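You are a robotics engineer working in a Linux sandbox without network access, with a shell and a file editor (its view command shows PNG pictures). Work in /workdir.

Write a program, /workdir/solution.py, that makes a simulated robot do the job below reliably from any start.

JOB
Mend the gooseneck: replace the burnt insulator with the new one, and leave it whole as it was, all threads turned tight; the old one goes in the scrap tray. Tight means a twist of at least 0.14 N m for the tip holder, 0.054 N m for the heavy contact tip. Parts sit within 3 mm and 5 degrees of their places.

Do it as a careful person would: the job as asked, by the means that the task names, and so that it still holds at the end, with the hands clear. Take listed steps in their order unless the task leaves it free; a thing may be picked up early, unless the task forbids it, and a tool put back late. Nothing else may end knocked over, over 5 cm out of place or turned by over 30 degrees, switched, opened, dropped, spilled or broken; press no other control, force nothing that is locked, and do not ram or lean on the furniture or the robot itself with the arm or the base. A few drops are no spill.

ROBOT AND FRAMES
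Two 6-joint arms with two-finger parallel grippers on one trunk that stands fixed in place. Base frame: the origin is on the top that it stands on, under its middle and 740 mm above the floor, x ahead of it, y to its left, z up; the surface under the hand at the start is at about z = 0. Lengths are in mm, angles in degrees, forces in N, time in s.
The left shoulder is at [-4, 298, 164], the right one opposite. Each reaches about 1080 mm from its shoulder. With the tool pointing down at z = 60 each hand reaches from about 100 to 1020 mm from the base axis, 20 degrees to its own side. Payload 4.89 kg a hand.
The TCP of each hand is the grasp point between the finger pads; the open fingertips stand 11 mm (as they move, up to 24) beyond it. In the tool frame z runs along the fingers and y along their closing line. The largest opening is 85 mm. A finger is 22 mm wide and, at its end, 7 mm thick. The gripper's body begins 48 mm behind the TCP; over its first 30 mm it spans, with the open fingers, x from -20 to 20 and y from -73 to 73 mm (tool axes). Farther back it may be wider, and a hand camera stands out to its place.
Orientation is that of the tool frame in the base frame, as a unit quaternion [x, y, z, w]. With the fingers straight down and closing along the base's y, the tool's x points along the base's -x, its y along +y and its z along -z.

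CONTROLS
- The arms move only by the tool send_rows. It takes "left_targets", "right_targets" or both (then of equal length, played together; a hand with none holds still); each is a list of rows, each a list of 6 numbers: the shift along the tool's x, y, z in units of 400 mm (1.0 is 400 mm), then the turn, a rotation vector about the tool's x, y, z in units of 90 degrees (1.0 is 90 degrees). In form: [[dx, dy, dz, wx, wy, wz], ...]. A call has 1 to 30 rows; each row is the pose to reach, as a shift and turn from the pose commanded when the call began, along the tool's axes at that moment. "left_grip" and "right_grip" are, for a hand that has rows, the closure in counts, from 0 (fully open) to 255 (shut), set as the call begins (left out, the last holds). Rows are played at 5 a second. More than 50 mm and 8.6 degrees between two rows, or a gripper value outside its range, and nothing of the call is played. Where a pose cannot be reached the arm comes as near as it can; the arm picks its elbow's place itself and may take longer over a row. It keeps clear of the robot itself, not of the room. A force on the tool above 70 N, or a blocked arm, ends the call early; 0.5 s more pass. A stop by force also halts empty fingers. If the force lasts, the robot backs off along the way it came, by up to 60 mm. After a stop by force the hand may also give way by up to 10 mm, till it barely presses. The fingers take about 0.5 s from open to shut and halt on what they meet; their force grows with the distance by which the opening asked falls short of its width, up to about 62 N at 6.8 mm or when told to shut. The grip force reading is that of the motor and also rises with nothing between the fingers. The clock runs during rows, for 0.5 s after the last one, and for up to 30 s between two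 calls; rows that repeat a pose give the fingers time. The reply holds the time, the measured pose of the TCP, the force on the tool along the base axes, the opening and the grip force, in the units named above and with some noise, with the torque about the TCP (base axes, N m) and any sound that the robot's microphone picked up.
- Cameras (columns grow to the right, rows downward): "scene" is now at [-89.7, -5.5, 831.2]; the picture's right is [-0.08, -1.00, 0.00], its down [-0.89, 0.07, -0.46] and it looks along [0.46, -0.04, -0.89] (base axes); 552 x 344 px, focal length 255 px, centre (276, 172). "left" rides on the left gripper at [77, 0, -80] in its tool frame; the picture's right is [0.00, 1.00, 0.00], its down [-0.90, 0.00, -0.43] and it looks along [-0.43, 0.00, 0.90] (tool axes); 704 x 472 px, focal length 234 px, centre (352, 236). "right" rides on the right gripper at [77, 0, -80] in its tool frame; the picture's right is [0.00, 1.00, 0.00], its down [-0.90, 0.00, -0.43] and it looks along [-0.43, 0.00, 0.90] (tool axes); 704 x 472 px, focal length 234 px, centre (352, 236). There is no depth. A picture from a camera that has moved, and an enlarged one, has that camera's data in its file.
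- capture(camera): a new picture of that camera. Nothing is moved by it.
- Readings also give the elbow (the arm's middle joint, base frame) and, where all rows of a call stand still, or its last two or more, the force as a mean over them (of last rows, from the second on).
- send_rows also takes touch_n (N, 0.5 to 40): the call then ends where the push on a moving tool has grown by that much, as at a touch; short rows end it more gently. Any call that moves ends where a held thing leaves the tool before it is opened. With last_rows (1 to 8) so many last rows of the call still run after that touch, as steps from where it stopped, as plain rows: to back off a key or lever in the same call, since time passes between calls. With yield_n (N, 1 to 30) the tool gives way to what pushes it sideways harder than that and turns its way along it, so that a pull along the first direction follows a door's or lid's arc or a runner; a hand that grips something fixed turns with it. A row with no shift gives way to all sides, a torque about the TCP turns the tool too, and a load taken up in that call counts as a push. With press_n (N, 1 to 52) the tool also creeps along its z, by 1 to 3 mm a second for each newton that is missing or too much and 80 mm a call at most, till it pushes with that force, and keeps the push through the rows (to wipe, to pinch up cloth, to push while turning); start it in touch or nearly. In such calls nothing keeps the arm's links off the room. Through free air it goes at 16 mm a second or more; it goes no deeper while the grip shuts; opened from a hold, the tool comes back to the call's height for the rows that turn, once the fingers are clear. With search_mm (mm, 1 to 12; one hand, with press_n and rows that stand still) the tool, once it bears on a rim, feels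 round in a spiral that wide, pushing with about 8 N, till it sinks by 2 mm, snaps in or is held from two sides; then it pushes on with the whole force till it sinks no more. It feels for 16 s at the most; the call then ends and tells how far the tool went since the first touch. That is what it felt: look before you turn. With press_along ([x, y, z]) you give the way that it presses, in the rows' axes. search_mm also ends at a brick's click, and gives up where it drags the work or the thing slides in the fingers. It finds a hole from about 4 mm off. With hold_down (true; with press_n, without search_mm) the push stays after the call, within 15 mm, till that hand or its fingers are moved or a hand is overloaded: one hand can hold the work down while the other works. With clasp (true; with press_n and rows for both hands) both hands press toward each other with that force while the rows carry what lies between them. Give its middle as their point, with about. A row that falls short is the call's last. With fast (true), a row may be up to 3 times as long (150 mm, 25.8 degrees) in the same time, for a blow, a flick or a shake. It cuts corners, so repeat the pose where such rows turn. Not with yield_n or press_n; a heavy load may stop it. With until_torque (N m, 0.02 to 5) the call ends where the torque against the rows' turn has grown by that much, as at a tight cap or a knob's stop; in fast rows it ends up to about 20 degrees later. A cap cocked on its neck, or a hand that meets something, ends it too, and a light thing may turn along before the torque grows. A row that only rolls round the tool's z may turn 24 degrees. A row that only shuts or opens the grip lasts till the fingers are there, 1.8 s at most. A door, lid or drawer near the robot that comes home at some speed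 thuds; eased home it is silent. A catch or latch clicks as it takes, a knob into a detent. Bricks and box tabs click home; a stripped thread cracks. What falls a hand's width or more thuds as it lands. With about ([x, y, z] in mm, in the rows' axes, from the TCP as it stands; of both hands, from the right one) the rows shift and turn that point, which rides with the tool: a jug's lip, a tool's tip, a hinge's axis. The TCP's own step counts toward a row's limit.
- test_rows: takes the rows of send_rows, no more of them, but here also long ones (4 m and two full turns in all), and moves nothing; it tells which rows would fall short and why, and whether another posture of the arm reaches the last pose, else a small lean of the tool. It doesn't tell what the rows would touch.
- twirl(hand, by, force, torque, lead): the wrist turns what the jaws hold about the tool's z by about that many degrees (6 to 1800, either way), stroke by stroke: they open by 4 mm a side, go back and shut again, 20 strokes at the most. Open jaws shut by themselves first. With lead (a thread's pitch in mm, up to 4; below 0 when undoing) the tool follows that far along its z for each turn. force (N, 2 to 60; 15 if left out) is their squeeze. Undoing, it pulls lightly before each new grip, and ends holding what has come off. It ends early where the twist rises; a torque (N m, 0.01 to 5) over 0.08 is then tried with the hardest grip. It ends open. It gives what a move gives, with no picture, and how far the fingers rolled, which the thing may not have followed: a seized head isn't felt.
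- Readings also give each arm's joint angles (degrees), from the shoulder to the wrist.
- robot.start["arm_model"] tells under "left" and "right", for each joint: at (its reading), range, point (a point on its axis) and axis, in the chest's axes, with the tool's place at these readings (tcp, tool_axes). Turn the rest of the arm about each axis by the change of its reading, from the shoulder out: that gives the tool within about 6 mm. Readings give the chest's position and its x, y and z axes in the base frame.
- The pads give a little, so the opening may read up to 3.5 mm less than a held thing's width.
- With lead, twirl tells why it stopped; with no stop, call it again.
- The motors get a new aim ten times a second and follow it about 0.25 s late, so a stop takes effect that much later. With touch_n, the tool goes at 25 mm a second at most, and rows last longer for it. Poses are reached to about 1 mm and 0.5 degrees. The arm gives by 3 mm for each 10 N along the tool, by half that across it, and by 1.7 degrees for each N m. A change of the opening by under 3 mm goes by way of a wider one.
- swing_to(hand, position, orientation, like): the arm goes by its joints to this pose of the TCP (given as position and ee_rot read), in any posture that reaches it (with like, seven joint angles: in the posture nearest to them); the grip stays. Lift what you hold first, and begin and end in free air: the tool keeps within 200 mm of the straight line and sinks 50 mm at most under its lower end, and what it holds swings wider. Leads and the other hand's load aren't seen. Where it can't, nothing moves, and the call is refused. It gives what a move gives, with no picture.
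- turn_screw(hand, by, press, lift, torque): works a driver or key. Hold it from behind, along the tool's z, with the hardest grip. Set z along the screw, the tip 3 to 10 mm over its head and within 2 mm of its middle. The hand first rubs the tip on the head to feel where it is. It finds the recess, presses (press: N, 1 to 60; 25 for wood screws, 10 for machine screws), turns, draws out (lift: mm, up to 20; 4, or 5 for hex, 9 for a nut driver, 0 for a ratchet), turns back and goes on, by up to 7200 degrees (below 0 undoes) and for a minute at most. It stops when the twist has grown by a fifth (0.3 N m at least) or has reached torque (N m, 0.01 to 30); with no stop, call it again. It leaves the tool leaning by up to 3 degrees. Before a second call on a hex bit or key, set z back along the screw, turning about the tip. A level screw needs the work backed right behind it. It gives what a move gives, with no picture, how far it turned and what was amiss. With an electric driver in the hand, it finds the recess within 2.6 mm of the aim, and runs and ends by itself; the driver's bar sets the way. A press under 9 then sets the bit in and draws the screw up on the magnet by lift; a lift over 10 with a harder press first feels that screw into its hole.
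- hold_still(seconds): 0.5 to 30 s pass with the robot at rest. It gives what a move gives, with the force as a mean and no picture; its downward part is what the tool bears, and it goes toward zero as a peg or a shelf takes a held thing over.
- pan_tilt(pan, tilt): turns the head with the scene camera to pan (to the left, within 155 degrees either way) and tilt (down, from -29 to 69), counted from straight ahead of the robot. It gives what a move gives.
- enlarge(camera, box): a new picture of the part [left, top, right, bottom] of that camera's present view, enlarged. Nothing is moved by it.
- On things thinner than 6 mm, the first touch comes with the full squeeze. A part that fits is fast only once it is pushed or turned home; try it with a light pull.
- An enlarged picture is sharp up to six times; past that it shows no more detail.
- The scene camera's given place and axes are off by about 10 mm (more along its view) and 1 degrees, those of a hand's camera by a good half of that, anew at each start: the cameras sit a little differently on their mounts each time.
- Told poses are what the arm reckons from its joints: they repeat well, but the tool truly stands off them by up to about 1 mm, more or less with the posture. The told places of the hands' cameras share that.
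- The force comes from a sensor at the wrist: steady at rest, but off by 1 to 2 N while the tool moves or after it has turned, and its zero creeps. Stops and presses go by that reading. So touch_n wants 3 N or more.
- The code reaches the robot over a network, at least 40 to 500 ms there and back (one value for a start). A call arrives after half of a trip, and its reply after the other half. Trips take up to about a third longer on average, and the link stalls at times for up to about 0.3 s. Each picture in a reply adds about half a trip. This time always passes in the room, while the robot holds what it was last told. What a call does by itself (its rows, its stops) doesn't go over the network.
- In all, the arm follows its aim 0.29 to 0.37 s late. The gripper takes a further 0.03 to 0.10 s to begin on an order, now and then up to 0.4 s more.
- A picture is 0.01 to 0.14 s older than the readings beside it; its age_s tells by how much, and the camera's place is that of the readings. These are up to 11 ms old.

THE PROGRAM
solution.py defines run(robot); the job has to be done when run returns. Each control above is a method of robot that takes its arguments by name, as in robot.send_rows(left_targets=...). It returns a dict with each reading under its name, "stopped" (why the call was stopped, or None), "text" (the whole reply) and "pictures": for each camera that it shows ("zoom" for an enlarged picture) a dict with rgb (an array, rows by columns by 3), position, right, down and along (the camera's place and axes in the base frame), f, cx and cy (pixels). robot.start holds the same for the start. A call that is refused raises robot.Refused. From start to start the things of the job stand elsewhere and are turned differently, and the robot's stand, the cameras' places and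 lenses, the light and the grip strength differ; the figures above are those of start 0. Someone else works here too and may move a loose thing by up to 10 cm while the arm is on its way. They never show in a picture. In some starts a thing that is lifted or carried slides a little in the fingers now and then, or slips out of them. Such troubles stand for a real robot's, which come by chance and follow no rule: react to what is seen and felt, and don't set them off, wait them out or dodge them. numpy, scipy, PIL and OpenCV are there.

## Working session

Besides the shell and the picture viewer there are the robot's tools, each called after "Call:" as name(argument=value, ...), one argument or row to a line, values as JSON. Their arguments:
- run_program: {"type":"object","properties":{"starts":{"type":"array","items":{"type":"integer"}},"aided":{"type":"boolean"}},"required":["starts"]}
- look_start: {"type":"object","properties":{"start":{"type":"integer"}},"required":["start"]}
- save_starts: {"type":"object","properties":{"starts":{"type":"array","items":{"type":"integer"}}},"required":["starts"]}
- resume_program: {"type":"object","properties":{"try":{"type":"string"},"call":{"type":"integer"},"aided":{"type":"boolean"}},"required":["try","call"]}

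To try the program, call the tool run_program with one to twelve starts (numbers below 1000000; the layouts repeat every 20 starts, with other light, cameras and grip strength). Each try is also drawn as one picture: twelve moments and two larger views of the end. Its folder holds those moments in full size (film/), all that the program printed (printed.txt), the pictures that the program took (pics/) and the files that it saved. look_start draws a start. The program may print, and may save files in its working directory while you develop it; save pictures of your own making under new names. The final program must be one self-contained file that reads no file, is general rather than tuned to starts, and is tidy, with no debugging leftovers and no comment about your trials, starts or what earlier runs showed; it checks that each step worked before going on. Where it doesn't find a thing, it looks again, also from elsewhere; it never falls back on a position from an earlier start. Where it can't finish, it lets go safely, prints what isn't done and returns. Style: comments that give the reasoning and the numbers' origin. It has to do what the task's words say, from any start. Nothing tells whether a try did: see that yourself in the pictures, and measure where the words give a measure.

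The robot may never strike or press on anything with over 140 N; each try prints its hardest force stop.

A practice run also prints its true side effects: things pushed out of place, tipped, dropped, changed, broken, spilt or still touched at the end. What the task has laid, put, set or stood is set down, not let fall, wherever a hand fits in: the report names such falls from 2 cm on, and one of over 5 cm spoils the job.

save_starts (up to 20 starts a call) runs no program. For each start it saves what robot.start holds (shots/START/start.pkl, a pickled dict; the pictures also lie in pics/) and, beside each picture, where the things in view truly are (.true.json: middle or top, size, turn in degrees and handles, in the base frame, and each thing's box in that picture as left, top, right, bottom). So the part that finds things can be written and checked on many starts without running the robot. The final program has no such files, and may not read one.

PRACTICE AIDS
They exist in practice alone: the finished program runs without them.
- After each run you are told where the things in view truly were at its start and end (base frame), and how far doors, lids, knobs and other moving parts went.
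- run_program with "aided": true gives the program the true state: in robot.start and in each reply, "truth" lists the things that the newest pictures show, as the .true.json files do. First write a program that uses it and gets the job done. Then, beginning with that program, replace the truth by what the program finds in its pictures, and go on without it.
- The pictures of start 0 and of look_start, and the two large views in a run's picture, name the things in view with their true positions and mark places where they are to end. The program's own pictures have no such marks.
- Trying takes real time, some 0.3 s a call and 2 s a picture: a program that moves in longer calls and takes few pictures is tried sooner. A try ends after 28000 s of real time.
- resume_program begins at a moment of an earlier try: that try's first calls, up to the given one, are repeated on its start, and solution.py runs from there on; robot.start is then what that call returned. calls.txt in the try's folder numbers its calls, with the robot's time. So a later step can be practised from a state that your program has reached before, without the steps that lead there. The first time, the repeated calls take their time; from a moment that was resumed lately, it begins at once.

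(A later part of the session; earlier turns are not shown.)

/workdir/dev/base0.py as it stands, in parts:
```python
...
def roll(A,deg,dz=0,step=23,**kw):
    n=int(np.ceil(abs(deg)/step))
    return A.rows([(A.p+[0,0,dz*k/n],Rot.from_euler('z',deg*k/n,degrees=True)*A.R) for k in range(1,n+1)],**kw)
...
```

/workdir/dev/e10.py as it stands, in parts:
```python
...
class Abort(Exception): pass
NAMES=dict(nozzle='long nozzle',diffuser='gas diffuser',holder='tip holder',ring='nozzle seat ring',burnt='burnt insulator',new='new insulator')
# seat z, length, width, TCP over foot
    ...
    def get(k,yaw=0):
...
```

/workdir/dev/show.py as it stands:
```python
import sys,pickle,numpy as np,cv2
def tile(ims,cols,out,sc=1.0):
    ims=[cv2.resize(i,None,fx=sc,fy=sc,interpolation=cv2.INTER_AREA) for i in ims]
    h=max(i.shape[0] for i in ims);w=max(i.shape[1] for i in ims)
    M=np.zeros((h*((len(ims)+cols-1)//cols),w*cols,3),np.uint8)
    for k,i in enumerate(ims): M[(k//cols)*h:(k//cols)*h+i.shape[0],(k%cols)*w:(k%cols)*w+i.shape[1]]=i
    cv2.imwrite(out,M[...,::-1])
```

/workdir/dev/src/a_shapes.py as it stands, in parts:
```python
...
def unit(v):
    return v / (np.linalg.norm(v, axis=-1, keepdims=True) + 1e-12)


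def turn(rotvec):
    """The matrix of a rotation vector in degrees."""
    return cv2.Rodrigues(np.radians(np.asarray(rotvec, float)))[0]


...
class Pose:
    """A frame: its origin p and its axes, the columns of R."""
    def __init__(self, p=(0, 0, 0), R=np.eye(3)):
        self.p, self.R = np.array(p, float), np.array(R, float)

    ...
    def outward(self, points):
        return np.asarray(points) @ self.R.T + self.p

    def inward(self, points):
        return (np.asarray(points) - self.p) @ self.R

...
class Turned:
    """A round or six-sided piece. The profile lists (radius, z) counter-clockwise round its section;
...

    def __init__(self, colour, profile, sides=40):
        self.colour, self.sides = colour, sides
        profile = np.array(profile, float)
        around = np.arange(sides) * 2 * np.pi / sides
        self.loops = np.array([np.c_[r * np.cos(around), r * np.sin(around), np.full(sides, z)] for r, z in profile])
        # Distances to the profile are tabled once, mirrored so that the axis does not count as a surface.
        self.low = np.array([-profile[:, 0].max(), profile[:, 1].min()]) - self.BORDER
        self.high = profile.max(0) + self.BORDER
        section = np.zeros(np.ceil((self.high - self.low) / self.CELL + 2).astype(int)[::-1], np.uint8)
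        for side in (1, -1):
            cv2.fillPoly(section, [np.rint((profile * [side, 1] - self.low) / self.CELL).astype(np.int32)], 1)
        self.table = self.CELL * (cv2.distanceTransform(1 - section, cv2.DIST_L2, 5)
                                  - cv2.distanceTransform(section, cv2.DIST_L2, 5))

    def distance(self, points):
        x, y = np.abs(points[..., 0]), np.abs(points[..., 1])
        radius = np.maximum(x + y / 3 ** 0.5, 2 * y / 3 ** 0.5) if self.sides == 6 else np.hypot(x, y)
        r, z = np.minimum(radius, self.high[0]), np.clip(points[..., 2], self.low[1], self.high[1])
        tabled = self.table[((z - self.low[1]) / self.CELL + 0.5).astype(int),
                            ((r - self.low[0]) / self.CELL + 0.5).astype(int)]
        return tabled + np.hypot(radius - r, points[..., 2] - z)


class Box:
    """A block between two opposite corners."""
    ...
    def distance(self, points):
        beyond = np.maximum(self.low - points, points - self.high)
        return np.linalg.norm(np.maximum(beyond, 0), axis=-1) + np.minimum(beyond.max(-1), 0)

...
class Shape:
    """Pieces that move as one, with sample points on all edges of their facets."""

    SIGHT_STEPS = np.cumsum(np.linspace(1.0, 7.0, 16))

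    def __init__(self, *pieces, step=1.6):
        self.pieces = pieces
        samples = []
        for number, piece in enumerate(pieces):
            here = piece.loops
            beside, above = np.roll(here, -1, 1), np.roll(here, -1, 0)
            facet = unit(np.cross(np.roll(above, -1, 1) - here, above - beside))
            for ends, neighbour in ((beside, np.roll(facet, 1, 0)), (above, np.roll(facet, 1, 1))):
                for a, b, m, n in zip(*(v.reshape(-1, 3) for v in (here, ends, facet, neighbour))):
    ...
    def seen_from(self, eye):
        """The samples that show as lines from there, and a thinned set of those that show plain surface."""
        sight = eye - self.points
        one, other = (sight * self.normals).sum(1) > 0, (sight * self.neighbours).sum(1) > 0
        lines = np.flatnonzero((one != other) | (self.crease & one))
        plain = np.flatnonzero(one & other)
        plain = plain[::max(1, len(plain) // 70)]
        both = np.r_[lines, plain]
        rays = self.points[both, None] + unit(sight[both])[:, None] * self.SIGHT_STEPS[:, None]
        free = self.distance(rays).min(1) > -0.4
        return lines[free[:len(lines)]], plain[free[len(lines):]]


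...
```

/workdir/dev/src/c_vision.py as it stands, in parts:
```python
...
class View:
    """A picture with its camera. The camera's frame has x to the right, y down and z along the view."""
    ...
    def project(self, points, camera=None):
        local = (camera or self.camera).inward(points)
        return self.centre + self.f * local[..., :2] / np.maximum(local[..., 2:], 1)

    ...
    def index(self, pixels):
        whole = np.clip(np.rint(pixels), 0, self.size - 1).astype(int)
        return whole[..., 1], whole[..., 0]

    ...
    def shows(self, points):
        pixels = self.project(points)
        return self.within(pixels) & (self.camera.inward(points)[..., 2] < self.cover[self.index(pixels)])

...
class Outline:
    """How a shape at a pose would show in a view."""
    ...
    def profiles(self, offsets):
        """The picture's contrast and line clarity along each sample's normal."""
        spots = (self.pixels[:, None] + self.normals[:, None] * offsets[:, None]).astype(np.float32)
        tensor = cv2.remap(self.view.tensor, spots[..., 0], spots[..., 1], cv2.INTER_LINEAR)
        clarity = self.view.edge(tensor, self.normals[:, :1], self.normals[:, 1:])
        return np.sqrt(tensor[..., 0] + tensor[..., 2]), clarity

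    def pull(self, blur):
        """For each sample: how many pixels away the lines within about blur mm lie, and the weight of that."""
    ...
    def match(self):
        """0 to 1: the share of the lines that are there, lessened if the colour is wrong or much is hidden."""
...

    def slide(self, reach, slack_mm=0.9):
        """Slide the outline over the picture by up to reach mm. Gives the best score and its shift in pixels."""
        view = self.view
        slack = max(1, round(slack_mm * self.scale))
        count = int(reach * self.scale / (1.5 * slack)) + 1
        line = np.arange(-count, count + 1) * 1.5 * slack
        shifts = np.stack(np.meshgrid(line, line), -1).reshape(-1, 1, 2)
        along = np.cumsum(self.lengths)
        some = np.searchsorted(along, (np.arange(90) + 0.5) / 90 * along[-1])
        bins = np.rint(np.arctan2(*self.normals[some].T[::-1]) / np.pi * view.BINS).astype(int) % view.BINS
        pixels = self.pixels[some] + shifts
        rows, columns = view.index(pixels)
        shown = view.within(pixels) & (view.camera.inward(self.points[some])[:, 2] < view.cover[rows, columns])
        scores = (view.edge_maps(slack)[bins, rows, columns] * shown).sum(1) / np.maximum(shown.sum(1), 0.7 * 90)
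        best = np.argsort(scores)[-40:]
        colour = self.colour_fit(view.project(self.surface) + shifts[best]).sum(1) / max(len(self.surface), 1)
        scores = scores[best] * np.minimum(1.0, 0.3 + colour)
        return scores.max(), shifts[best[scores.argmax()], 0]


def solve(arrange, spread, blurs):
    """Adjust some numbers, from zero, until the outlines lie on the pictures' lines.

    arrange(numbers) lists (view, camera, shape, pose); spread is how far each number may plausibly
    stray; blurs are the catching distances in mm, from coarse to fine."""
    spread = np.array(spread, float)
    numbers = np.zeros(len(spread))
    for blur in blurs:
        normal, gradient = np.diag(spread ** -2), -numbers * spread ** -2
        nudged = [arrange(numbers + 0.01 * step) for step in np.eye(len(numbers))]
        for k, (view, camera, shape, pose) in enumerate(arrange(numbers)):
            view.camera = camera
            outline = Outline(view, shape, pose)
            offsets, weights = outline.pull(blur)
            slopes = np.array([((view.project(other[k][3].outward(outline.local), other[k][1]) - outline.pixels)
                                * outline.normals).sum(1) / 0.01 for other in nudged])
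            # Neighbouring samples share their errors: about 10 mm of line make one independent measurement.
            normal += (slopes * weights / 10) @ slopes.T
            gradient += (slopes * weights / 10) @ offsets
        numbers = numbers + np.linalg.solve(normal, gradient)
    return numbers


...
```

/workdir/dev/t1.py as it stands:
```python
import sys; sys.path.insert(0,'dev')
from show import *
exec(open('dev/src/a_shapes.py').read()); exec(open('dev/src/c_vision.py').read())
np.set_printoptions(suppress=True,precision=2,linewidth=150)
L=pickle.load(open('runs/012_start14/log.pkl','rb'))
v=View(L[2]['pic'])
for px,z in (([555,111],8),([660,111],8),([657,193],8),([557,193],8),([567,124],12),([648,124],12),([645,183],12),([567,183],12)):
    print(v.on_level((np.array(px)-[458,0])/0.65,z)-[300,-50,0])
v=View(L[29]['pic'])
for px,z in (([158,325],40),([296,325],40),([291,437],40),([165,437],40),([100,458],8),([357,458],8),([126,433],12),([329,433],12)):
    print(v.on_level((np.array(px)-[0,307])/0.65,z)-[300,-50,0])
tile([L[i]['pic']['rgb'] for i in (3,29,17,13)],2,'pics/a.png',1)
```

```bash
cd /workdir; python dev/t1.py; python -c "
import pickle
L=pickle.load(open('runs/012_start14/log.pkl','rb'))
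print([(i,l['tag']) for i,l in enumerate(L)])
for t in L[0]['truth']: print(t)
"
```

```text
[[-42.55 -52.63   8.  ]]
[[-42.63  46.02   8.  ]]
[[36.08 50.69  8.  ]]
[[ 36.18 -51.5    8.  ]]
[[-31.39 -41.34  12.  ]]
[[-31.45  35.    12.  ]]
[[24.75 36.81 12.  ]]
[[ 24.83 -41.29  12.  ]]
[[-21.48 -24.19  40.  ]]
[[-21.55  19.23  40.  ]]
[[16.18 18.98 40.  ]]
[[ 16.26 -23.35  40.  ]]
[[ 37.51 -51.73   8.  ]]
[[37.33 47.43  8.  ]]
[[ 25.64 -40.51  12.  ]]
[[25.5  35.49 12.  ]]
[(0, 'survey'), (1, 'survey'), (2, 'survey'), (3, 'cal'), (4, 'cal'), (5, 'cal'), (6, 'cal'), (7, 'cal'), (8, 'cal'), (9, 'neck before nozzle'), (10, 'hand nozzle lifted'), (11, 'over nozzle'), (12, 'hand nozzle low'), (13, 'neck before diffuser'), (14, 'hand diffuser lifted'), (15, 'over diffuser'), (16, 'hand diffuser low'), (17, 'neck before holder'), (18, 'hand holder lifted'), (19, 'over holder'), (20, 'hand holder low'), (21, 'neck before ring'), (22, 'hand ring lifted'), (23, 'over ring'), (24, 'hand ring low'), (25, 'neck before burnt'), (26, 'hand burnt lifted'), (27, 'over burnt'), (28, 'hand burnt low'), (29, 'bare'), (30, 'find new'), (31, 'find new'), (32, 'hover new'), (33, 'around new'), (34, 'hand new gripped'), (35, 'hand new above'), (36, 'hand new on'), (37, 'neck after new'), (38, 'find ring'), (39, 'find ring'), (40, 'hover ring'), (41, 'around ring'), (42, 'hand ring gripped'), (43, 'hand ring above'), (44, 'hand ring on'), (45, 'neck after ring'), (46, 'find holder'), (47, 'find holder'), (48, 'hover holder'), (49, 'around holder'), (50, 'hand holder gripped'), (51, 'hand holder above'), (52, 'hand holder on'), (53, 'neck after holder'), (54, 'find diffuser'), (55, 'find diffuser'), (56, 'hover diffuser'), (57, 'around diffuser'), (58, 'hand diffuser gripped'), (59, 'hand diffuser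 above'), (60, 'hand diffuser on'), (61, 'neck after diffuser'), (62, 'find nozzle'), (63, 'find nozzle'), (64, 'hover nozzle'), (65, 'around nozzle'), (66, 'hand nozzle gripped'), (67, 'hand nozzle above'), (68, 'hand nozzle on'), (69, 'neck after nozzle'), (70, 'end'), (71, 'end'), (72, 'end')]
{'name': 'new insulator', 'centre': [207.0, -143.0, 16.0], 'size': [28.0, 28.0, 32.0], 'yaw': -32.0, 'tilt': 0, 'foot_top_z': [0.0, 32.0]}
{'name': 'nozzle seat ring', 'centre': [300.0, -50.0, 101.0], 'size': [31.0, 31.0, 10.0], 'yaw': -90.0, 'tilt': 0, 'foot_top_z': [96.0, 106.0]}
{'name': 'heavy contact tip', 'centre': [300.0, -50.0, 159.0], 'size': [11.0, 13.0, 31.0], 'yaw': -90.0, 'tilt': 0, 'foot_top_z': [144.0, 175.0]}
{'name': 'long nozzle', 'centre': [300.0, -50.0, 142.0], 'size': [28.0, 28.0, 72.0], 'yaw': -90.0, 'tilt': 0, 'foot_top_z': [106.0, 178.0]}
{'name': 'neck scrap', 'top': [300.0, 90.0, 4.0], 'size': [94.0, 114.0], 'yaw': -90.0}
{'name': 'parts board', 'centre': [325.0, -200.0, 7.0], 'size': [120.0, 170.0, 13.0], 'yaw': -90.0, 'tilt': 0, 'foot_top_z': [0.0, 13.0]}
{'name': 'scrap tray', 'centre': [300.0, 90.0, 13.0], 'size': [100.0, 120.0, 25.0], 'yaw': -90.0, 'tilt': 0, 'foot_top_z': [0.0, 25.0]}
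{'name': 'leaflet', 'centre': [615.0, -121.0, 133.0], 'size': [420.0, 193.0, 265.0], 'yaw': -93.0, 'tilt': 0, 'foot_top_z': [0.0, 265.0]}
{'name': 'fan guard', 'centre': [315.0, 325.0, 9.0], 'size': [159.0, 159.0, 17.0], 'yaw': -90.0, 'tilt': 0, 'foot_top_z': [0.0, 17.0]}
{'name': 'rubber spacer', 'centre': [445.0, 410.0, 6.0], 'size': [20.0, 20.0, 12.0], 'yaw': -90.0, 'tilt': 0, 'foot_top_z': [0.0, 12.0]}
{'name': 'rubber spacer', 'centre': [445.0, 355.0, 6.0], 'size': [20.0, 20.0, 12.0], 'yaw': -90.0, 'tilt': 0, 'foot_top_z': [0.0, 12.0]}
{'name': 'thermo sensor', 'centre': [490.0, 475.0, 18.0], 'size': [23.0, 27.0, 35.0], 'yaw': -90.0, 'tilt': 0, 'foot_top_z': [0.0, 35.0]}
{'name': 'rubber spacer', 'centre': [445.0, 300.0, 6.0], 'size': [20.0, 20.0, 12.0], 'yaw': -90.0, 'tilt': 0, 'foot_top_z': [0.0, 12.0]}
{'name': 'knurled nut', 'centre': [500.0, 410.0, 8.0], 'size': [24.0, 24.0, 16.0], 'yaw': -90.0, 'tilt': 0, 'foot_top_z': [0.0, 16.0]}
{'name': 'knurled nut', 'centre': [500.0, 355.0, 8.0], 'size': [24.0, 24.0, 16.0], 'yaw': -90.0, 'tilt': 0, 'foot_top_z': [0.0, 16.0]}
{'name': 'square oil cooler', 'centre': [325.0, 590.0, 69.0], 'size': [276.0, 172.0, 138.0], 'yaw': -90.0, 'tilt': 0, 'foot_top_z': [0.0, 138.0]}
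```

View /workdir/pics/a.png

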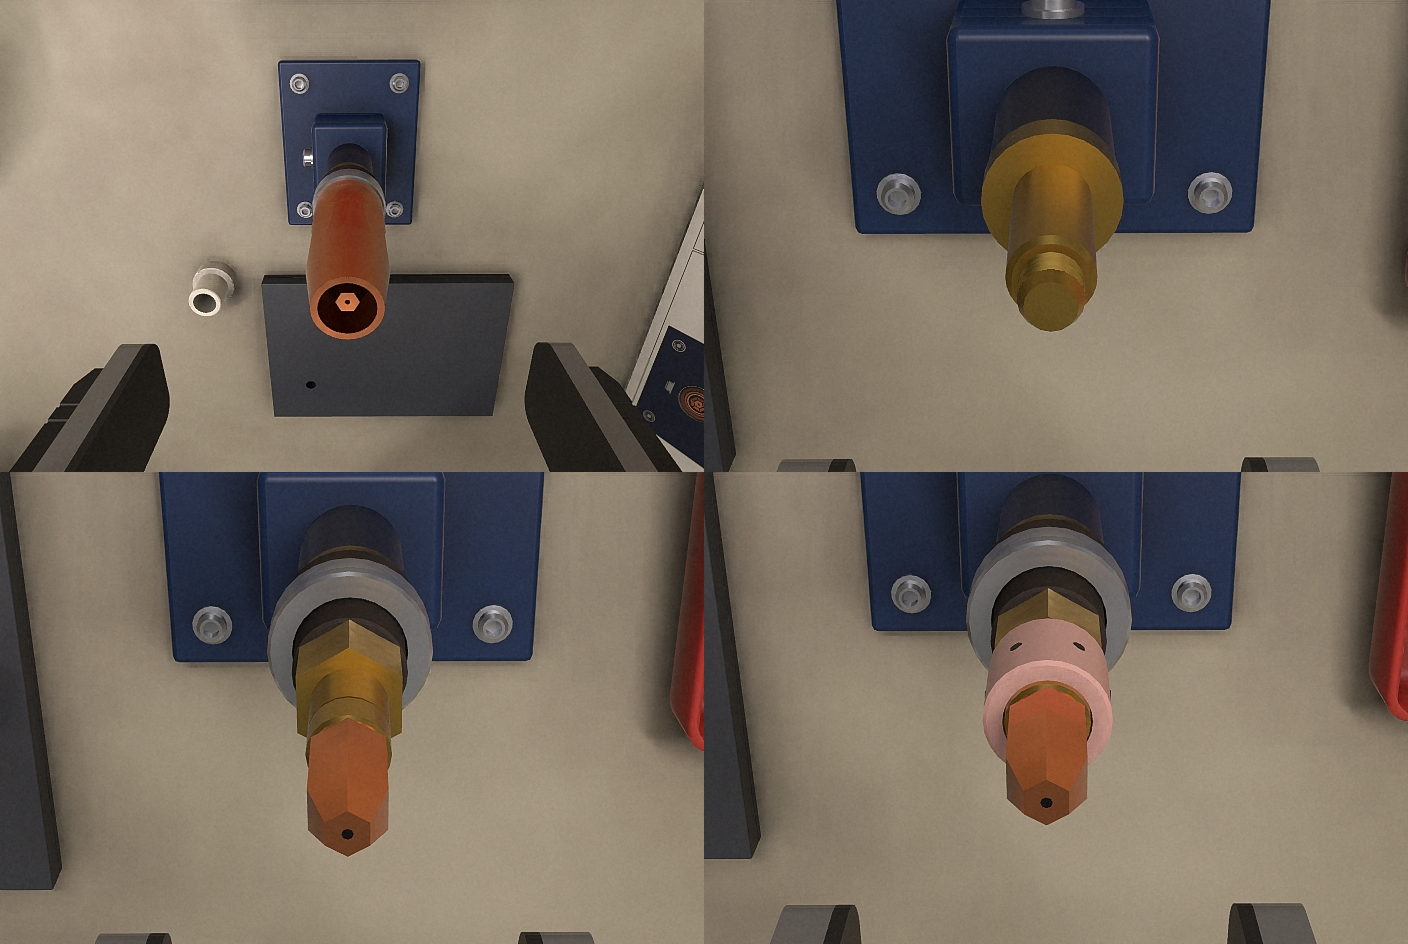

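View /workdir/start0/pics/000_scene.png

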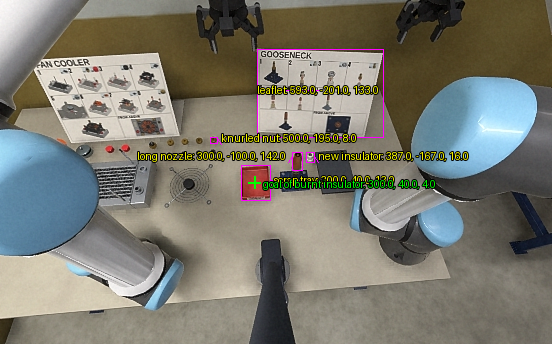

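```bash
cd /workdir; cat > dev/t2.py <<'E'
import sys; sys.path.insert(0,'dev')
from show import *
L=pickle.load(open('runs/012_start14/log.pkl','rb'))
tile([L[i]['pic']['rgb'] for i in (10,14,18,22,26,32,48,64,71)],3,'pics/a.png',0.75)
E
python dev/t2.py
```

```text
(no output)
```

View /workdir/pics/a.png

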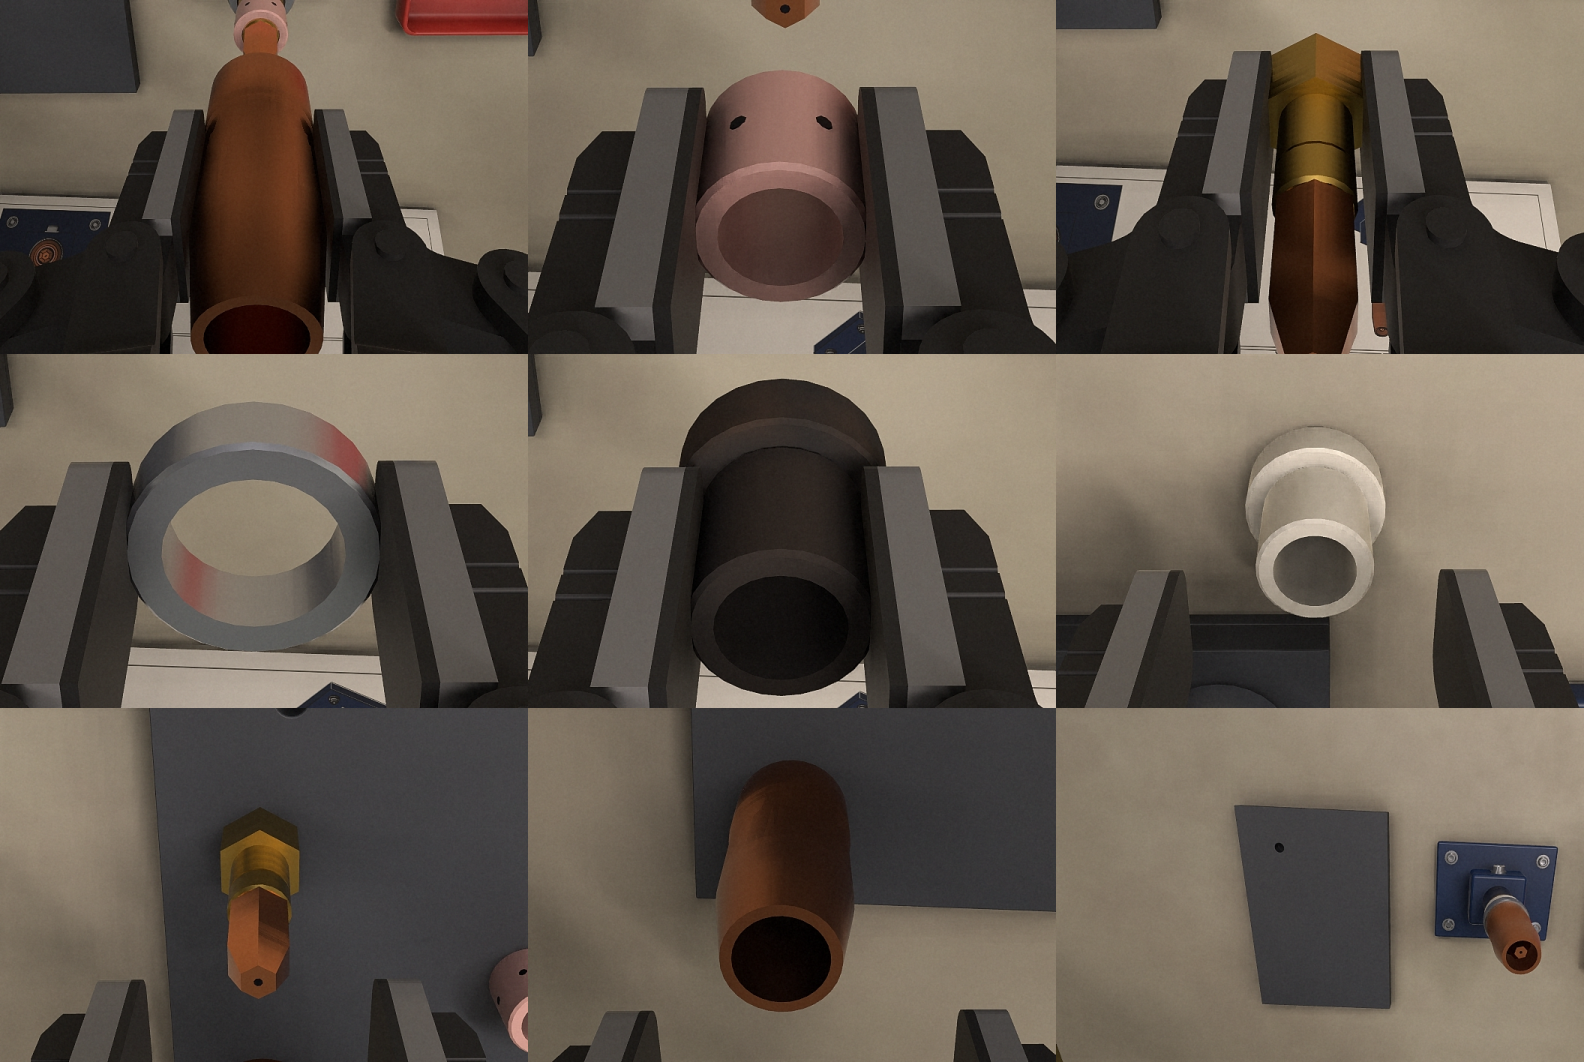

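```bash
cd /workdir; python - <<'E'
s=open('dev/src/a_shapes.py').read()
s=s.replace('''    def __init__(self, colour, profile, sides=40):
        self.colour, self.sides = colour, sides
''','''    def __init__(self, colour, profile, sides=40, at=(0, 0, 0)):
        self.colour, self.sides, self.at = colour, sides, np.array(at, float)
''')
s=s.replace('''        self.loops = np.array([np.c_[r * np.cos(around), r * np.sin(around), np.full(sides, z)] for r, z in profile])
''','''        self.loops = self.at + [np.c_[r * np.cos(around), r * np.sin(around), np.full(sides, z)] for r, z in profile]
''')
s=s.replace('''    def distance(self, points):
        x, y = np.abs''','''    def distance(self, points):
        points = points - self.at
        x, y = np.abs''')
open('dev/src/a_shapes.py','w').write(s)
E
cat > dev/dims.py <<'E'
import sys; sys.path.insert(0,'dev')
from show import *
exec(open('dev/src/a_shapes.py').read()); exec(open('dev/src/c_vision.py').read())
np.set_printoptions(suppress=True,precision=2,linewidth=150)
D=dict(px=40,py=50,pz=8,bx=19,by=22,bz=40,sx=28,sy=38,wr=5.5,wz=9.5,hr=4,hz=13.5,
 nr=14,nk=50,nt=10.5,nm=8.5,nl=72,
 rr=15.5,rb=11,rc=0.8,rl=10,
 postr=12,postz=79,colr=12,colz=85,tur=6.75,tuz=117,tuc=1,str=4.5,stz=126,stc=0.7,
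 fr=14,fz=11,sr=10.4,ib=7.35,ic=1,il=32,
 dr=10,db=7,dc=1,dl=19,
 hc=10.15,hh=14,hrr=6.5,hl=34,hch=0.8,tc=6.5,tk=50,te=3.7,tl=58,th=0.6)
try: D.update(pickle.load(open('dev/dims.pkl','rb')))
except Exception: pass
def tb(c,b,o,l,ch,z=0): return Turned(c,[(b,0),(o,0),(o,l-ch),(o-ch,l),(b,l)],at=(0,0,z))
def pieces(k,D,z=0):
    g=type('G',(),D)
    if k=='stand': return [Box('blue',(-g.px,-g.py,0),(g.px,g.py,g.pz)),Box('blue',(-g.bx,-g.by,g.pz),(g.bx,g.by,g.bz))]+[Turned('steel',[(0,g.pz),(g.wr,g.pz),(g.wr,g.wz),(g.hr,g.wz),(g.hr,g.hz),(0,g.hz)],20,(a*g.sx,b*g.sy,0)) for a in(-1,1) for b in (-1,1)]+[Turned('dark',[(0,g.bz),(g.postr,g.bz),(g.postr,g.postz),(0,g.postz)]),Turned('brass',[(0,g.postz),(g.colr,g.postz),(g.colr,g.colz),(0,g.colz)])]
    if k=='stud': return [Turned('brass',[(0,g.colz),(g.tur,g.colz),(g.tur,g.tuz-g.tuc),(g.tur-g.tuc,g.tuz),(g.str,g.tuz),(g.str,g.stz-g.stc),(g.str-g.stc,g.stz),(0,g.stz)])]
    if k=='nozzle': return [Turned('copper',[(11,0),(g.nr,0),(g.nr,g.nk),(g.nt,g.nl),(g.nm,g.nl),(11,g.nk)],at=(0,0,z))]
    if k=='ring': return [tb('steel',g.rb,g.rr,g.rl,g.rc,z)]
    if k=='diffuser': return [tb('pink',g.db,g.dr,g.dl,g.dc,z)]
    if k in('new','burnt'): return [Turned('white',[(g.ib,0),(g.fr,0),(g.fr,g.fz),(g.sr,g.fz),(g.sr,g.il-g.ic),(g.sr-g.ic,g.il),(g.ib,g.il)],at=(0,0,z))]
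    if k=='holder': return [Turned('brass',[(0,0),(g.hc,0),(g.hc,g.hh),(0,g.hh)],6,(0,0,z)),Turned('brass',[(0,g.hh),(g.hrr,g.hh),(g.hrr,g.hl-g.hch),(g.hrr-g.hch,g.hl),(0,g.hl)],at=(0,0,z)),Turned('copper',[(0,g.hl),(g.tc,g.hl),(g.tc,g.tk),(g.te,g.tl),(0,g.tl)],6,(0,0,z))]
SEAT=dict(stand=0,stud=0,burnt=85,new=85,ring=96,holder=117,diffuser=131,nozzle=106)
def neck(ks,D): return Shape(*sum([pieces(k,D,SEAT[k]) for k in ks],[]))
def draw(v,shape,pose,im=None,col=(0,255,0)):
    im=v.rgb.copy() if im is None else im
    o=Outline(v,shape,pose)
    for p,s in zip(o.pixels,v.shows(o.points)):
        if s: cv2.circle(im,(int(round(p[0]*8)),int(round(p[1]*8))),6,col,-1,cv2.LINE_AA,3)
    return im
def neckpos(L):
    return np.array([t for t in L[0]['truth'] if t['name']=='long nozzle'][0]['centre'])*[1,1,0]
def calib(views,shape,N,spread=(4,4,4,.7,.7,.7,3,3,1),blurs=(4,4,3,3,2,2,1.5,1,1,.7,.5,.4,.3,.3,.2,.2)):
    def arr(n):
        e=Pose(n[:3],turn(n[3:6])); P=Pose(N+[n[6],n[7],0],turn([0,0,n[8]]))
        return [(v,v.told@e,shape,P) for v in views]
    n=solve(arr,spread,blurs)
    for v,c,s,P in arr(n): v.camera=c
    return n,P
if __name__=='__main__':
    S=neck(['stand','ring','holder','nozzle'],D); print(len(S.points))
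    import time
    for st in (1,2,3,4,5,12,14,17):
        L=pickle.load(open(f'runs/012_start{st}/log.pkl','rb')); N=neckpos(L)
        t=time.time()
        V=[View(l['pic']) for l in L if l['tag']=='cal']
        n,P=calib(V,S,N); print(st,n,[round(Outline(v,S,P).profiles(np.linspace(-.6,.6,3))[1].max(1).mean(),2) for v in V],time.time()-t)
    tile([draw(v,S,P) for v in V[:4]],2,'pics/a.png',1)
E
python dev/dims.py
```

```text
11096
1 [  2.51  -1.96 -12.7   -0.62  -0.39  -0.26   0.98   0.47   0.06] [np.float64(0.82), np.float64(0.28), np.float64(0.8), np.float64(0.24), np.float64(0.77), np.float64(0.22)] 2.893878221511841
2 [ 0.92 -6.01 -5.06 -2.54 -0.09  0.    0.23  0.45  0.22] [np.float64(0.65), np.float64(0.1), np.float64(0.64), np.float64(0.05), np.float64(0.62), np.float64(0.06)] 2.6330645084381104
3 [-0.28  3.17 -1.8  -0.43 -0.1  -0.15 -1.19 -0.91 -0.17] [np.float64(0.82), np.float64(0.22), np.float64(0.81), np.float64(0.17), np.float64(0.77), np.float64(0.16)] 2.645836591720581
4 [-1.77 -3.36 -0.68 -2.26  0.08 -0.11 -0.78  0.12 -0.53] [np.float64(0.7), np.float64(0.07), np.float64(0.67), np.float64(0.06), np.float64(0.66), np.float64(0.06)] 3.1129848957061768
5 [ -2.48  -4.18 -16.8   -0.61  -0.35  -0.01   1.29  -0.79   0.07] [np.float64(0.74), np.float64(0.23), np.float64(0.75), np.float64(0.23), np.float64(0.75), np.float64(0.2)] 3.223917245864868
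12 [ 5.35 -2.95 -3.82  0.12 -0.08 -0.28  0.01 -0.17 -0.04] [np.float64(0.78), np.float64(0.27), np.float64(0.75), np.float64(0.24), np.float64(0.74), np.float64(0.2)] 3.3696982860565186
14 [ 0.94 -1.76  0.04 -0.61  0.07  0.05 -0.62 -1.28  0.19] [np.float64(0.82), np.float64(0.25), np.float64(0.79), np.float64(0.19), np.float64(0.78), np.float64(0.18)] 3.161714792251587
17 [-1.2   3.65 -7.41 -0.51  0.29 -0.05 -0.74  0.24 -0.41] [np.float64(0.78), np.float64(0.15), np.float64(0.75), np.float64(0.16), np.float64(0.74), np.float64(0.16)] 3.4594645500183105
```

View /workdir/pics/a.png

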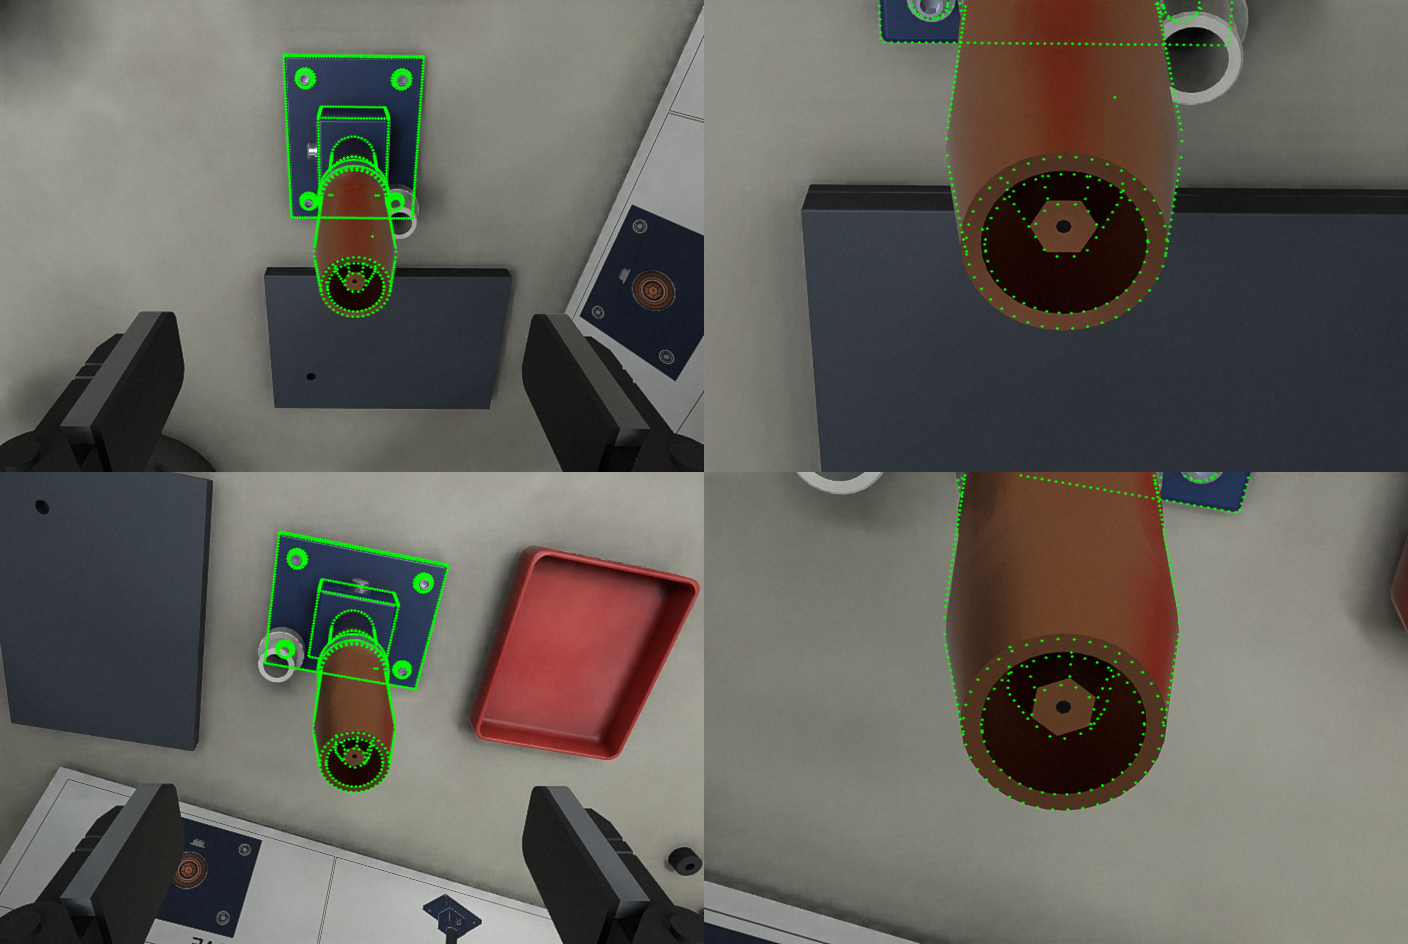

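```bash
cd /workdir; python - <<'E'
s=open('dev/src/a_shapes.py').read()
s=s.replace('''    SIGHT_STEPS = np.cumsum(np.linspace(1.0, 7.0, 16))

''','')
s=s.replace('''        rays = self.points[both, None] + unit(sight[both])[:, None] * self.SIGHT_STEPS[:, None]
        free = self.distance(rays).min(1) > -0.4
        return''','''        starts, rays = self.points[both], unit(sight[both]) + 1e-9
        free = np.ones(len(both), bool)
        for piece in self.pieces:
            # Each sight line is probed only where it crosses the piece's bounding box.
            bounds = np.array([piece.loops.min((0, 1)), piece.loops.max((0, 1))])
            crossings = (bounds[:, None] - starts) / rays
            enter, leave = np.maximum(crossings.min(0).max(1), 0), crossings.max(0).min(1)
            near = np.flatnonzero(free & (leave > enter + 0.8))
            probes = starts[near] + rays[near] * np.linspace(enter[near], leave[near], 22)[1:-1, :, None]
            free[near] = piece.distance(probes).min(0) > -0.4
        return''')
open('dev/src/a_shapes.py','w').write(s)
s=open('dev/src/c_vision.py').read()
s=s.replace('''            offsets, weights = outline.pull(blur)
''','''            if blur < SLIDING:
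                offsets, weights = outline.pull(blur)
            else:
                score, shift = outline.slide(blur)
                offsets, weights = outline.normals @ shift, outline.lengths * score / outline.lengths.sum() * 5
''')
s=s.replace('def solve(','SLIDING = 6\n\n\ndef solve(')
s=s.replace('''    def slide(self, reach, slack_mm=0.9):''','''    def slide(self, reach):''')
s=s.replace('''        slack = max(1, round(slack_mm * self.scale))''','''        slack = max(1, round(max(0.8, 0.03 * self.shape.radius) * self.scale))''')
open('dev/src/c_vision.py','w').write(s)
s=open('dev/dims.py').read()
a=s.index('def calib')
s=s[:a]+'''import collections
COLOURS=collections.defaultdict(lambda:((-9,9),(-9,9),(-9,9)))
def calib(views,D,N,spread=(4,4,9,.5,.5,.5,8,8,2)):
    B=neck(['stand'],D); Z=neck(['holder','nozzle'],D); S=neck(['stand','ring','holder','nozzle'],D)
    n0=np.zeros(9)
    def arr(n,pairs):
        n=n+n0
        e=Pose(n[:3],turn(n[3:6])); P=Pose(N+[n[6],n[7],0],turn([0,0,n[8]]))
        return [(v,v.told@e,s,P) for v,s in pairs]
    wide=[(v,B) for v in views[::2]]
    for pairs,blurs in ((wide,(30,3,3,2,2,1.5,1,1)),(wide+[(v,Z) for v in views[1::2]],(10,)),([(v,S) for v in views],(1.5,1,1,.7,.5,.4,.3,.3,.2,.2))):
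        n0=n0+solve(lambda n:arr(n,pairs),spread,blurs)
    for v,c,s,P in arr(n0*0,pairs): v.camera=c
    return n0,P,S
if __name__=='__main__':
    import time
    CAL={}
    for st in (1,2,3,4,5,12,14,17):
        L=pickle.load(open(f'runs/012_start{st}/log.pkl','rb')); N=neckpos(L)
        t=time.time()
        V=[View(l['pic'],bench=np.zeros(3,'f')) for l in L if l['tag']=='cal']
        n,P,S=calib(V,D,N+[8,-7,0]); n[6:8]+=[8,-7]; print(st,n,np.array([Outline(v,S,P).match() for v in V]),round(time.time()-t,1),V[0].f)
        CAL[st]=n
    pickle.dump(CAL,open('dev/cal.pkl','wb'))
    tile([draw(v,S,P) for v in V[:4]],2,'pics/a.png',1)
'''
open('dev/dims.py','w').write(s)
E
python dev/dims.py
```

```text
1 [  2.53  -2.04 -12.91  -0.64  -0.39  -0.25   0.99   0.48   0.05] [0.86 0.48 0.83 0.42 0.83 0.4 ] 2.5 483.4
2 [ 1.32  6.36 -3.42 -0.23 -0.14 -0.08  0.06  0.64  0.36] [0.8  0.32 0.8  0.29 0.8  0.27] 2.1 483.4
3 [-0.18  3.16 -1.84 -0.43 -0.13 -0.08 -1.19 -0.91 -0.27] [0.85 0.38 0.85 0.3  0.84 0.31] 2.8 483.4
4 [-1.23  5.43  0.75 -0.57 -0.07  0.03 -0.56 -0.21 -0.76] [0.83 0.27 0.82 0.28 0.83 0.28] 2.8 483.4
5 [ -2.61  -4.33 -17.1   -0.64  -0.31  -0.08   1.29  -0.8    0.16] [0.77 0.42 0.78 0.4  0.81 0.39] 2.7 483.4
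12 [ 5.51 -2.98 -3.91  0.12 -0.13 -0.18  0.01 -0.17 -0.16] [0.81 0.49 0.78 0.46 0.8  0.38] 2.8 483.4
14 [ 0.89 -1.75  0.02 -0.61  0.09  0.02 -0.62 -1.28  0.21] [0.85 0.46 0.82 0.36 0.85 0.35] 2.5 483.4
17 [-1.01  4.48 -6.28 -0.32  0.24  0.06 -0.79  0.24 -0.59] [0.81 0.3  0.77 0.31 0.81 0.31] 2.4 483.4
```

```bash
cd /workdir; cat > dev/dims2.py <<'E'
exec(open('dev/dims.py').read().split("if __name__")[0])
CAL=pickle.load(open('dev/cal.pkl','rb'))
NAMES=dict(nozzle='long nozzle',diffuser='gas diffuser',holder='tip holder',ring='nozzle seat ring',burnt='burnt insulator',new='new insulator')
OVER=dict(nozzle=44,diffuser=26.5,holder=26.5,ring=25.5,burnt=38,new=38)
order=['burnt','ring','holder','diffuser','nozzle']
X={k:float(v) for k,v in D.items()}; PR={k:(float(v),1.5) for k,v in D.items()}
for k,v in dict(px=40,py=50,pz=8,nl=72,rl=10,il=32,dl=19,tl=58).items(): PR[k]=(v,0.15)
for k in SEAT:
    if SEAT[k]: X['seat'+k]=SEAT[k]; PR['seat'+k]=(SEAT[k],0.15)
obs=[]
for st in CAL:
    L=pickle.load(open(f'runs/012_start{st}/log.pkl','rb')); N=neckpos(L)
    for i,s in enumerate((4,4,9,.5,.5,.5,1,1,.3)): X[st,i]=CAL[st][i]; PR[st,i]=(0,s)
    for j,l in enumerate(L):
        w=l['tag'].split(); base=Pose(N); pr=(.15,.15,.3,.1); onneck=True
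        if w[0]=='cal': ks=['stand','burnt','ring','holder','nozzle']
        elif w[:2]==['neck','before']: ks=['stand','stud']+order[:order.index(w[2])+1]
        elif w[0]=='bare': ks=['stand','stud']
        elif w[:2]==['neck','after'] and w[2] in('new','ring'): ks=['stand','stud','burnt']+['ring']*(w[2]=='ring')
        elif w[0]=='hand' and w[2]=='lifted' and st in(3,5,14,12):
            ks=[w[1]]; base=Pose(l['p']-[0,0,OVER[w[1]]]); pr=(.6,.6,.6,1); onneck=False
        elif w[0]=='hover':
            t=[t for t in l['truth'] if t['name']==NAMES[w[1]]][0]
            ks=[w[1]]; base=Pose(t['centre'][:2]+[t['foot_top_z'][0]],turn([0,0,t['yaw']+90])); pr=(1,1,.5,2); onneck=False
        else: continue
        v=View(l['pic'],bench=np.zeros(3,'f')); del v.tint
        for i,s in enumerate(pr): X[st,j,i]=0; PR[st,j,i]=(0,s)
        obs.append((st,j,v,tuple(ks),base,onneck,l['tag']))
print(len(obs))
keys=list(X); ix={k:i for i,k in enumerate(keys)}
dk=[k for k in keys if isinstance(k,str)]
def shp(ks,onneck,X): return Shape(*sum([pieces(k,{d:X[d] for d in dk},X.get('seat'+k,0)*onneck) for k in ks],[]))
def geo(o,X):
    st,j,v,ks,base,onneck,tag=o
    n=np.array([X[st,i] for i in range(9)]); m=[X[st,j,i] for i in range(4)]
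    return v.told@Pose(n[:3],turn(n[3:6])), Pose(base.p+m[:3]+np.array([n[6],n[7],0])*onneck,turn([0,0,m[3]+n[8]*onneck])@base.R)
import functools
# derivative of sample points by interpolation of loops
def dpoints(ks,onneck,S):
    out={}
    P0=sum([pieces(k,{d:X[d] for d in dk},X.get('seat'+k,0)*onneck) for k in ks],[])
    def pts(P):
        o=[]
        for p,p0 in zip(P,P0):
            h0=p0.loops; facet=unit(np.cross(np.roll(np.roll(h0,-1,0),-1,1)-h0,np.roll(h0,-1,0)-np.roll(h0,-1,1)))
            for ax in (1,0):
                a=p.loops.reshape(-1,3); b=np.roll(p.loops,-1,ax).reshape(-1,3); l0=np.linalg.norm(np.roll(h0,-1,ax)-h0,axis=2).ravel()
                ok=(l0>0.01)&((facet**2).sum(2).ravel()>.5)&((np.roll(facet,1,1-ax)**2).sum(2).ravel()>.5)
                c=np.maximum(1,np.rint(l0/1.6)).astype(int)*ok
                idx=np.repeat(np.arange(len(c)),c); k=np.arange(len(idx))-np.repeat(np.cumsum(c)-c,c)
                o.append(a[idx]+(b-a)[idx]*((k+.5)/c[idx])[:,None])
        return np.vstack(o)
    p0=pts(P0); assert np.allclose(p0,S.points)
    for d in dk:
        Y=dict(X); Y[d]+=0.01
        dp=pts(sum([pieces(k,{d:Y[d] for d in dk},Y.get('seat'+k,0)*onneck) for k in ks],[]))-p0
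        if np.abs(dp).max()>0: out[d]=dp
    return out
for k in dk: X[k]+=np.random.randn()*1e-3
for blur in (.8,.6,.5,.4,.4,.3,.3,.2,.2,.15,.15,.1,.1):
    H=np.diag([PR[k][1]**-2. for k in keys]); g=np.array([(PR[k][0]-X[k])*PR[k][1]**-2. for k in keys])
    SH={}
    for o in obs:
        st,j,v,ks,base,onneck,tag=o
        if (ks,onneck) not in SH: S=shp(ks,onneck,X); SH[ks,onneck]=S,dpoints(ks,onneck,S)
        S,dp=SH[ks,onneck]; cam,P=geo(o,X); v.camera=cam
        ol=Outline(v,S,P); lines=S.seen_from(P.inward(cam.p))[0]; off,w=ol.pull(blur)
        J=[];I=[]
        for d in dp: I.append(ix[d]); J.append(((v.project(P.outward(ol.local+dp[d][lines]))-ol.pixels)*ol.normals).sum(1)/.01)
        for d in [(st,i) for i in range(9)]+[(st,j,i) for i in range(4)]:
            Y=dict(X); Y[d]+=.01; c2,P2=geo(o,Y); I.append(ix[d]); J.append(((v.project(P2.outward(ol.local),c2)-ol.pixels)*ol.normals).sum(1)/.01)
        J=np.array(J); H[np.ix_(I,I)]+=(J*w/10)@J.T; g[I]+=(J*w/10)@off
    dx=np.linalg.solve(H,g)
    for k,d in zip(keys,dx): X[k]+=d*1.3
print({k:round(float(X[k]),2) for k in dk})
for st in CAL: CAL[st]=np.array([X[st,i] for i in range(9)]); print(st,CAL[st])
for o in obs:
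    if not o[5] or o[0]==14: print(o[0],o[6],np.array([X[o[0],o[1],i] for i in range(4)]))
pickle.dump(CAL,open('dev/cal2.pkl','wb')); pickle.dump({k:X[k] for k in D},open('dev/dims.pkl','wb'))
sel=[o for o in obs if o[0]==14 and o[1] in (4,13,17,29,10,18,26,32,48)]
tile([draw(o[2],SH[o[3],o[5]][0],geo(o,X)[1]) for o in sel],3,'pics/a.png',.9)
E
time python dev/dims2.py
```

```text
117
{'px': 39.47, 'py': 49.68, 'pz': 7.8, 'bx': 18.72, 'by': 21.36, 'bz': 40.84, 'sx': 28.19, 'sy': 38.13, 'wr': 5.53, 'wz': 9.56, 'hr': 4.12, 'hz': 13.16, 'nr': 13.47, 'nk': 51.96, 'nt': 10.6, 'nm': 8.45, 'nl': 72.31, 'rr': 15.61, 'rb': 10.86, 'rc': 0.61, 'rl': 9.59, 'postr': 12.13, 'postz': 80.66, 'colr': 12.6, 'colz': 85.0, 'tur': 7.08, 'tuz': 117.02, 'tuc': 1.02, 'str': 4.84, 'stz': 125.8, 'stc': 0.81, 'fr': 13.98, 'fz': 10.21, 'sr': 10.49, 'ib': 7.18, 'ic': 0.02, 'il': 31.21, 'dr': 10.1, 'db': 6.99, 'dc': 0.62, 'dl': 18.66, 'hc': 10.34, 'hh': 13.89, 'hrr': 6.64, 'hl': 33.9, 'hch': 0.61, 'tc': 6.56, 'tk': 50.92, 'te': 3.62, 'tl': 58.06, 'th': 0.6, 'seatburnt': 84.86, 'seatnew': 85.0, 'seatring': 96.38, 'seatholder': 116.72, 'seatdiffuser': 130.96, 'seatnozzle': 106.04}
1 [  2.78  -0.9  -11.33  -0.35  -0.47  -0.19   0.92   0.44   0.03]
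2 [ 1.64  7.3  -2.21  0.05 -0.26  0.13  0.04  0.71  0.11]
3 [ 0.01  3.85 -0.73 -0.29 -0.17 -0.19 -1.14 -0.88 -0.07]
4 [-1.59  5.84  2.03 -0.51  0.05 -0.43 -0.56 -0.12 -0.21]
5 [ -2.26  -3.19 -15.54  -0.33  -0.39   0.08   1.15  -0.74   0.04]
12 [ 5.46 -2.34 -2.83  0.3  -0.12 -0.3  -0.03 -0.14  0.  ]
14 [ 1.15 -0.97  1.14 -0.43  0.03  0.22 -0.57 -1.12  0.06]
17 [-1.33  5.45 -4.88 -0.05  0.36 -0.26 -0.79  0.21 -0.16]
3 hand nozzle lifted [-0.71 -0.98 -0.5   0.02]
3 hand diffuser lifted [-0.8  -0.57 -0.58 -0.01]
3 hand holder lifted [-0.19 -0.72  0.88  0.01]
3 hand ring lifted [-1.47 -0.99  0.99 -0.03]
3 hand burnt lifted [-0.88 -0.83  0.05 -0.01]
3 hover new [-1.14 -0.93  0.4  -0.12]
3 hover ring [-0.63 -0.92  0.49  0.09]
3 hover holder [-1.35 -1.03 -0.1  -0.35]
5 hand nozzle lifted [ 0.33 -0.94  0.39 -0.07]
5 hand diffuser lifted [ 0.83 -0.61 -0.18  0.02]
5 hand holder lifted [ 0.59 -1.    0.15  0.18]
5 hand ring lifted [ 1.07 -0.33  0.21 -0.02]
5 hand burnt lifted [ 0.7  -0.99 -0.32  0.01]
5 hover new [ 1.24 -0.42  0.46  0.16]
5 hover ring [ 1.26 -1.28  0.45 -0.06]
5 hover holder [ 1.32 -0.72  0.02  0.02]
12 hand nozzle lifted [-0.08  0.26 -0.32 -0.05]
12 hand diffuser lifted [ 0.39 -0.56  0.81  0.07]
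12 hand holder lifted [-0.33 -0.57  0.09 -0.13]
14 cal [-0.01 -0.09 -0.05  0.  ]
14 cal [-0.02  0.08 -0.01  0.01]
14 cal [ 0.06 -0.1   0.07 -0.01]
14 cal [ 0.09 -0.06  0.16  0.  ]
14 cal [-0.15 -0.09  0.08 -0.03]
14 cal [-0.17 -0.09  0.04  0.  ]
14 neck before nozzle [-0.14  0.04 -0.1   0.  ]
14 hand nozzle lifted [-0.78 -1.18 -0.42 -0.05]
14 neck before diffuser [-0.16  0.14 -0.18  0.01]
14 hand diffuser lifted [-0.63 -1.18  0.24  0.01]
14 neck before holder [ 0.06 -0.03 -0.05  0.01]
14 hand holder lifted [-0.01 -1.07 -0.64  0.14]
14 neck before ring [ 0.02  0.05 -0.12  0.01]
14 hand ring lifted [-1.26 -1.15 -0.42 -0.03]
14 neck before burnt [ 0.06  0.09  0.01 -0.01]
14 hand burnt lifted [-0.25 -1.27 -0.16 -0.01]
14 bare [ 0.09 -0.03  0.1   0.01]
14 hover new [-0.76 -0.95  0.2  -0.04]
14 neck after new [ 0.07  0.03  0.09 -0.  ]
14 hover ring [ 0.14 -0.91  0.37  0.06]
14 neck after ring [ 0.16  0.05  0.19 -0.  ]
14 hover holder [-0.85 -1.22 -0.01  0.04]
14 hover diffuser [-0.89 -1.04  0.05  0.01]
14 hover nozzle [-0.72 -1.1  -0.2  -0.66]
real	1m52.292s
user	2m33.888s
sys	0m1.405s
```

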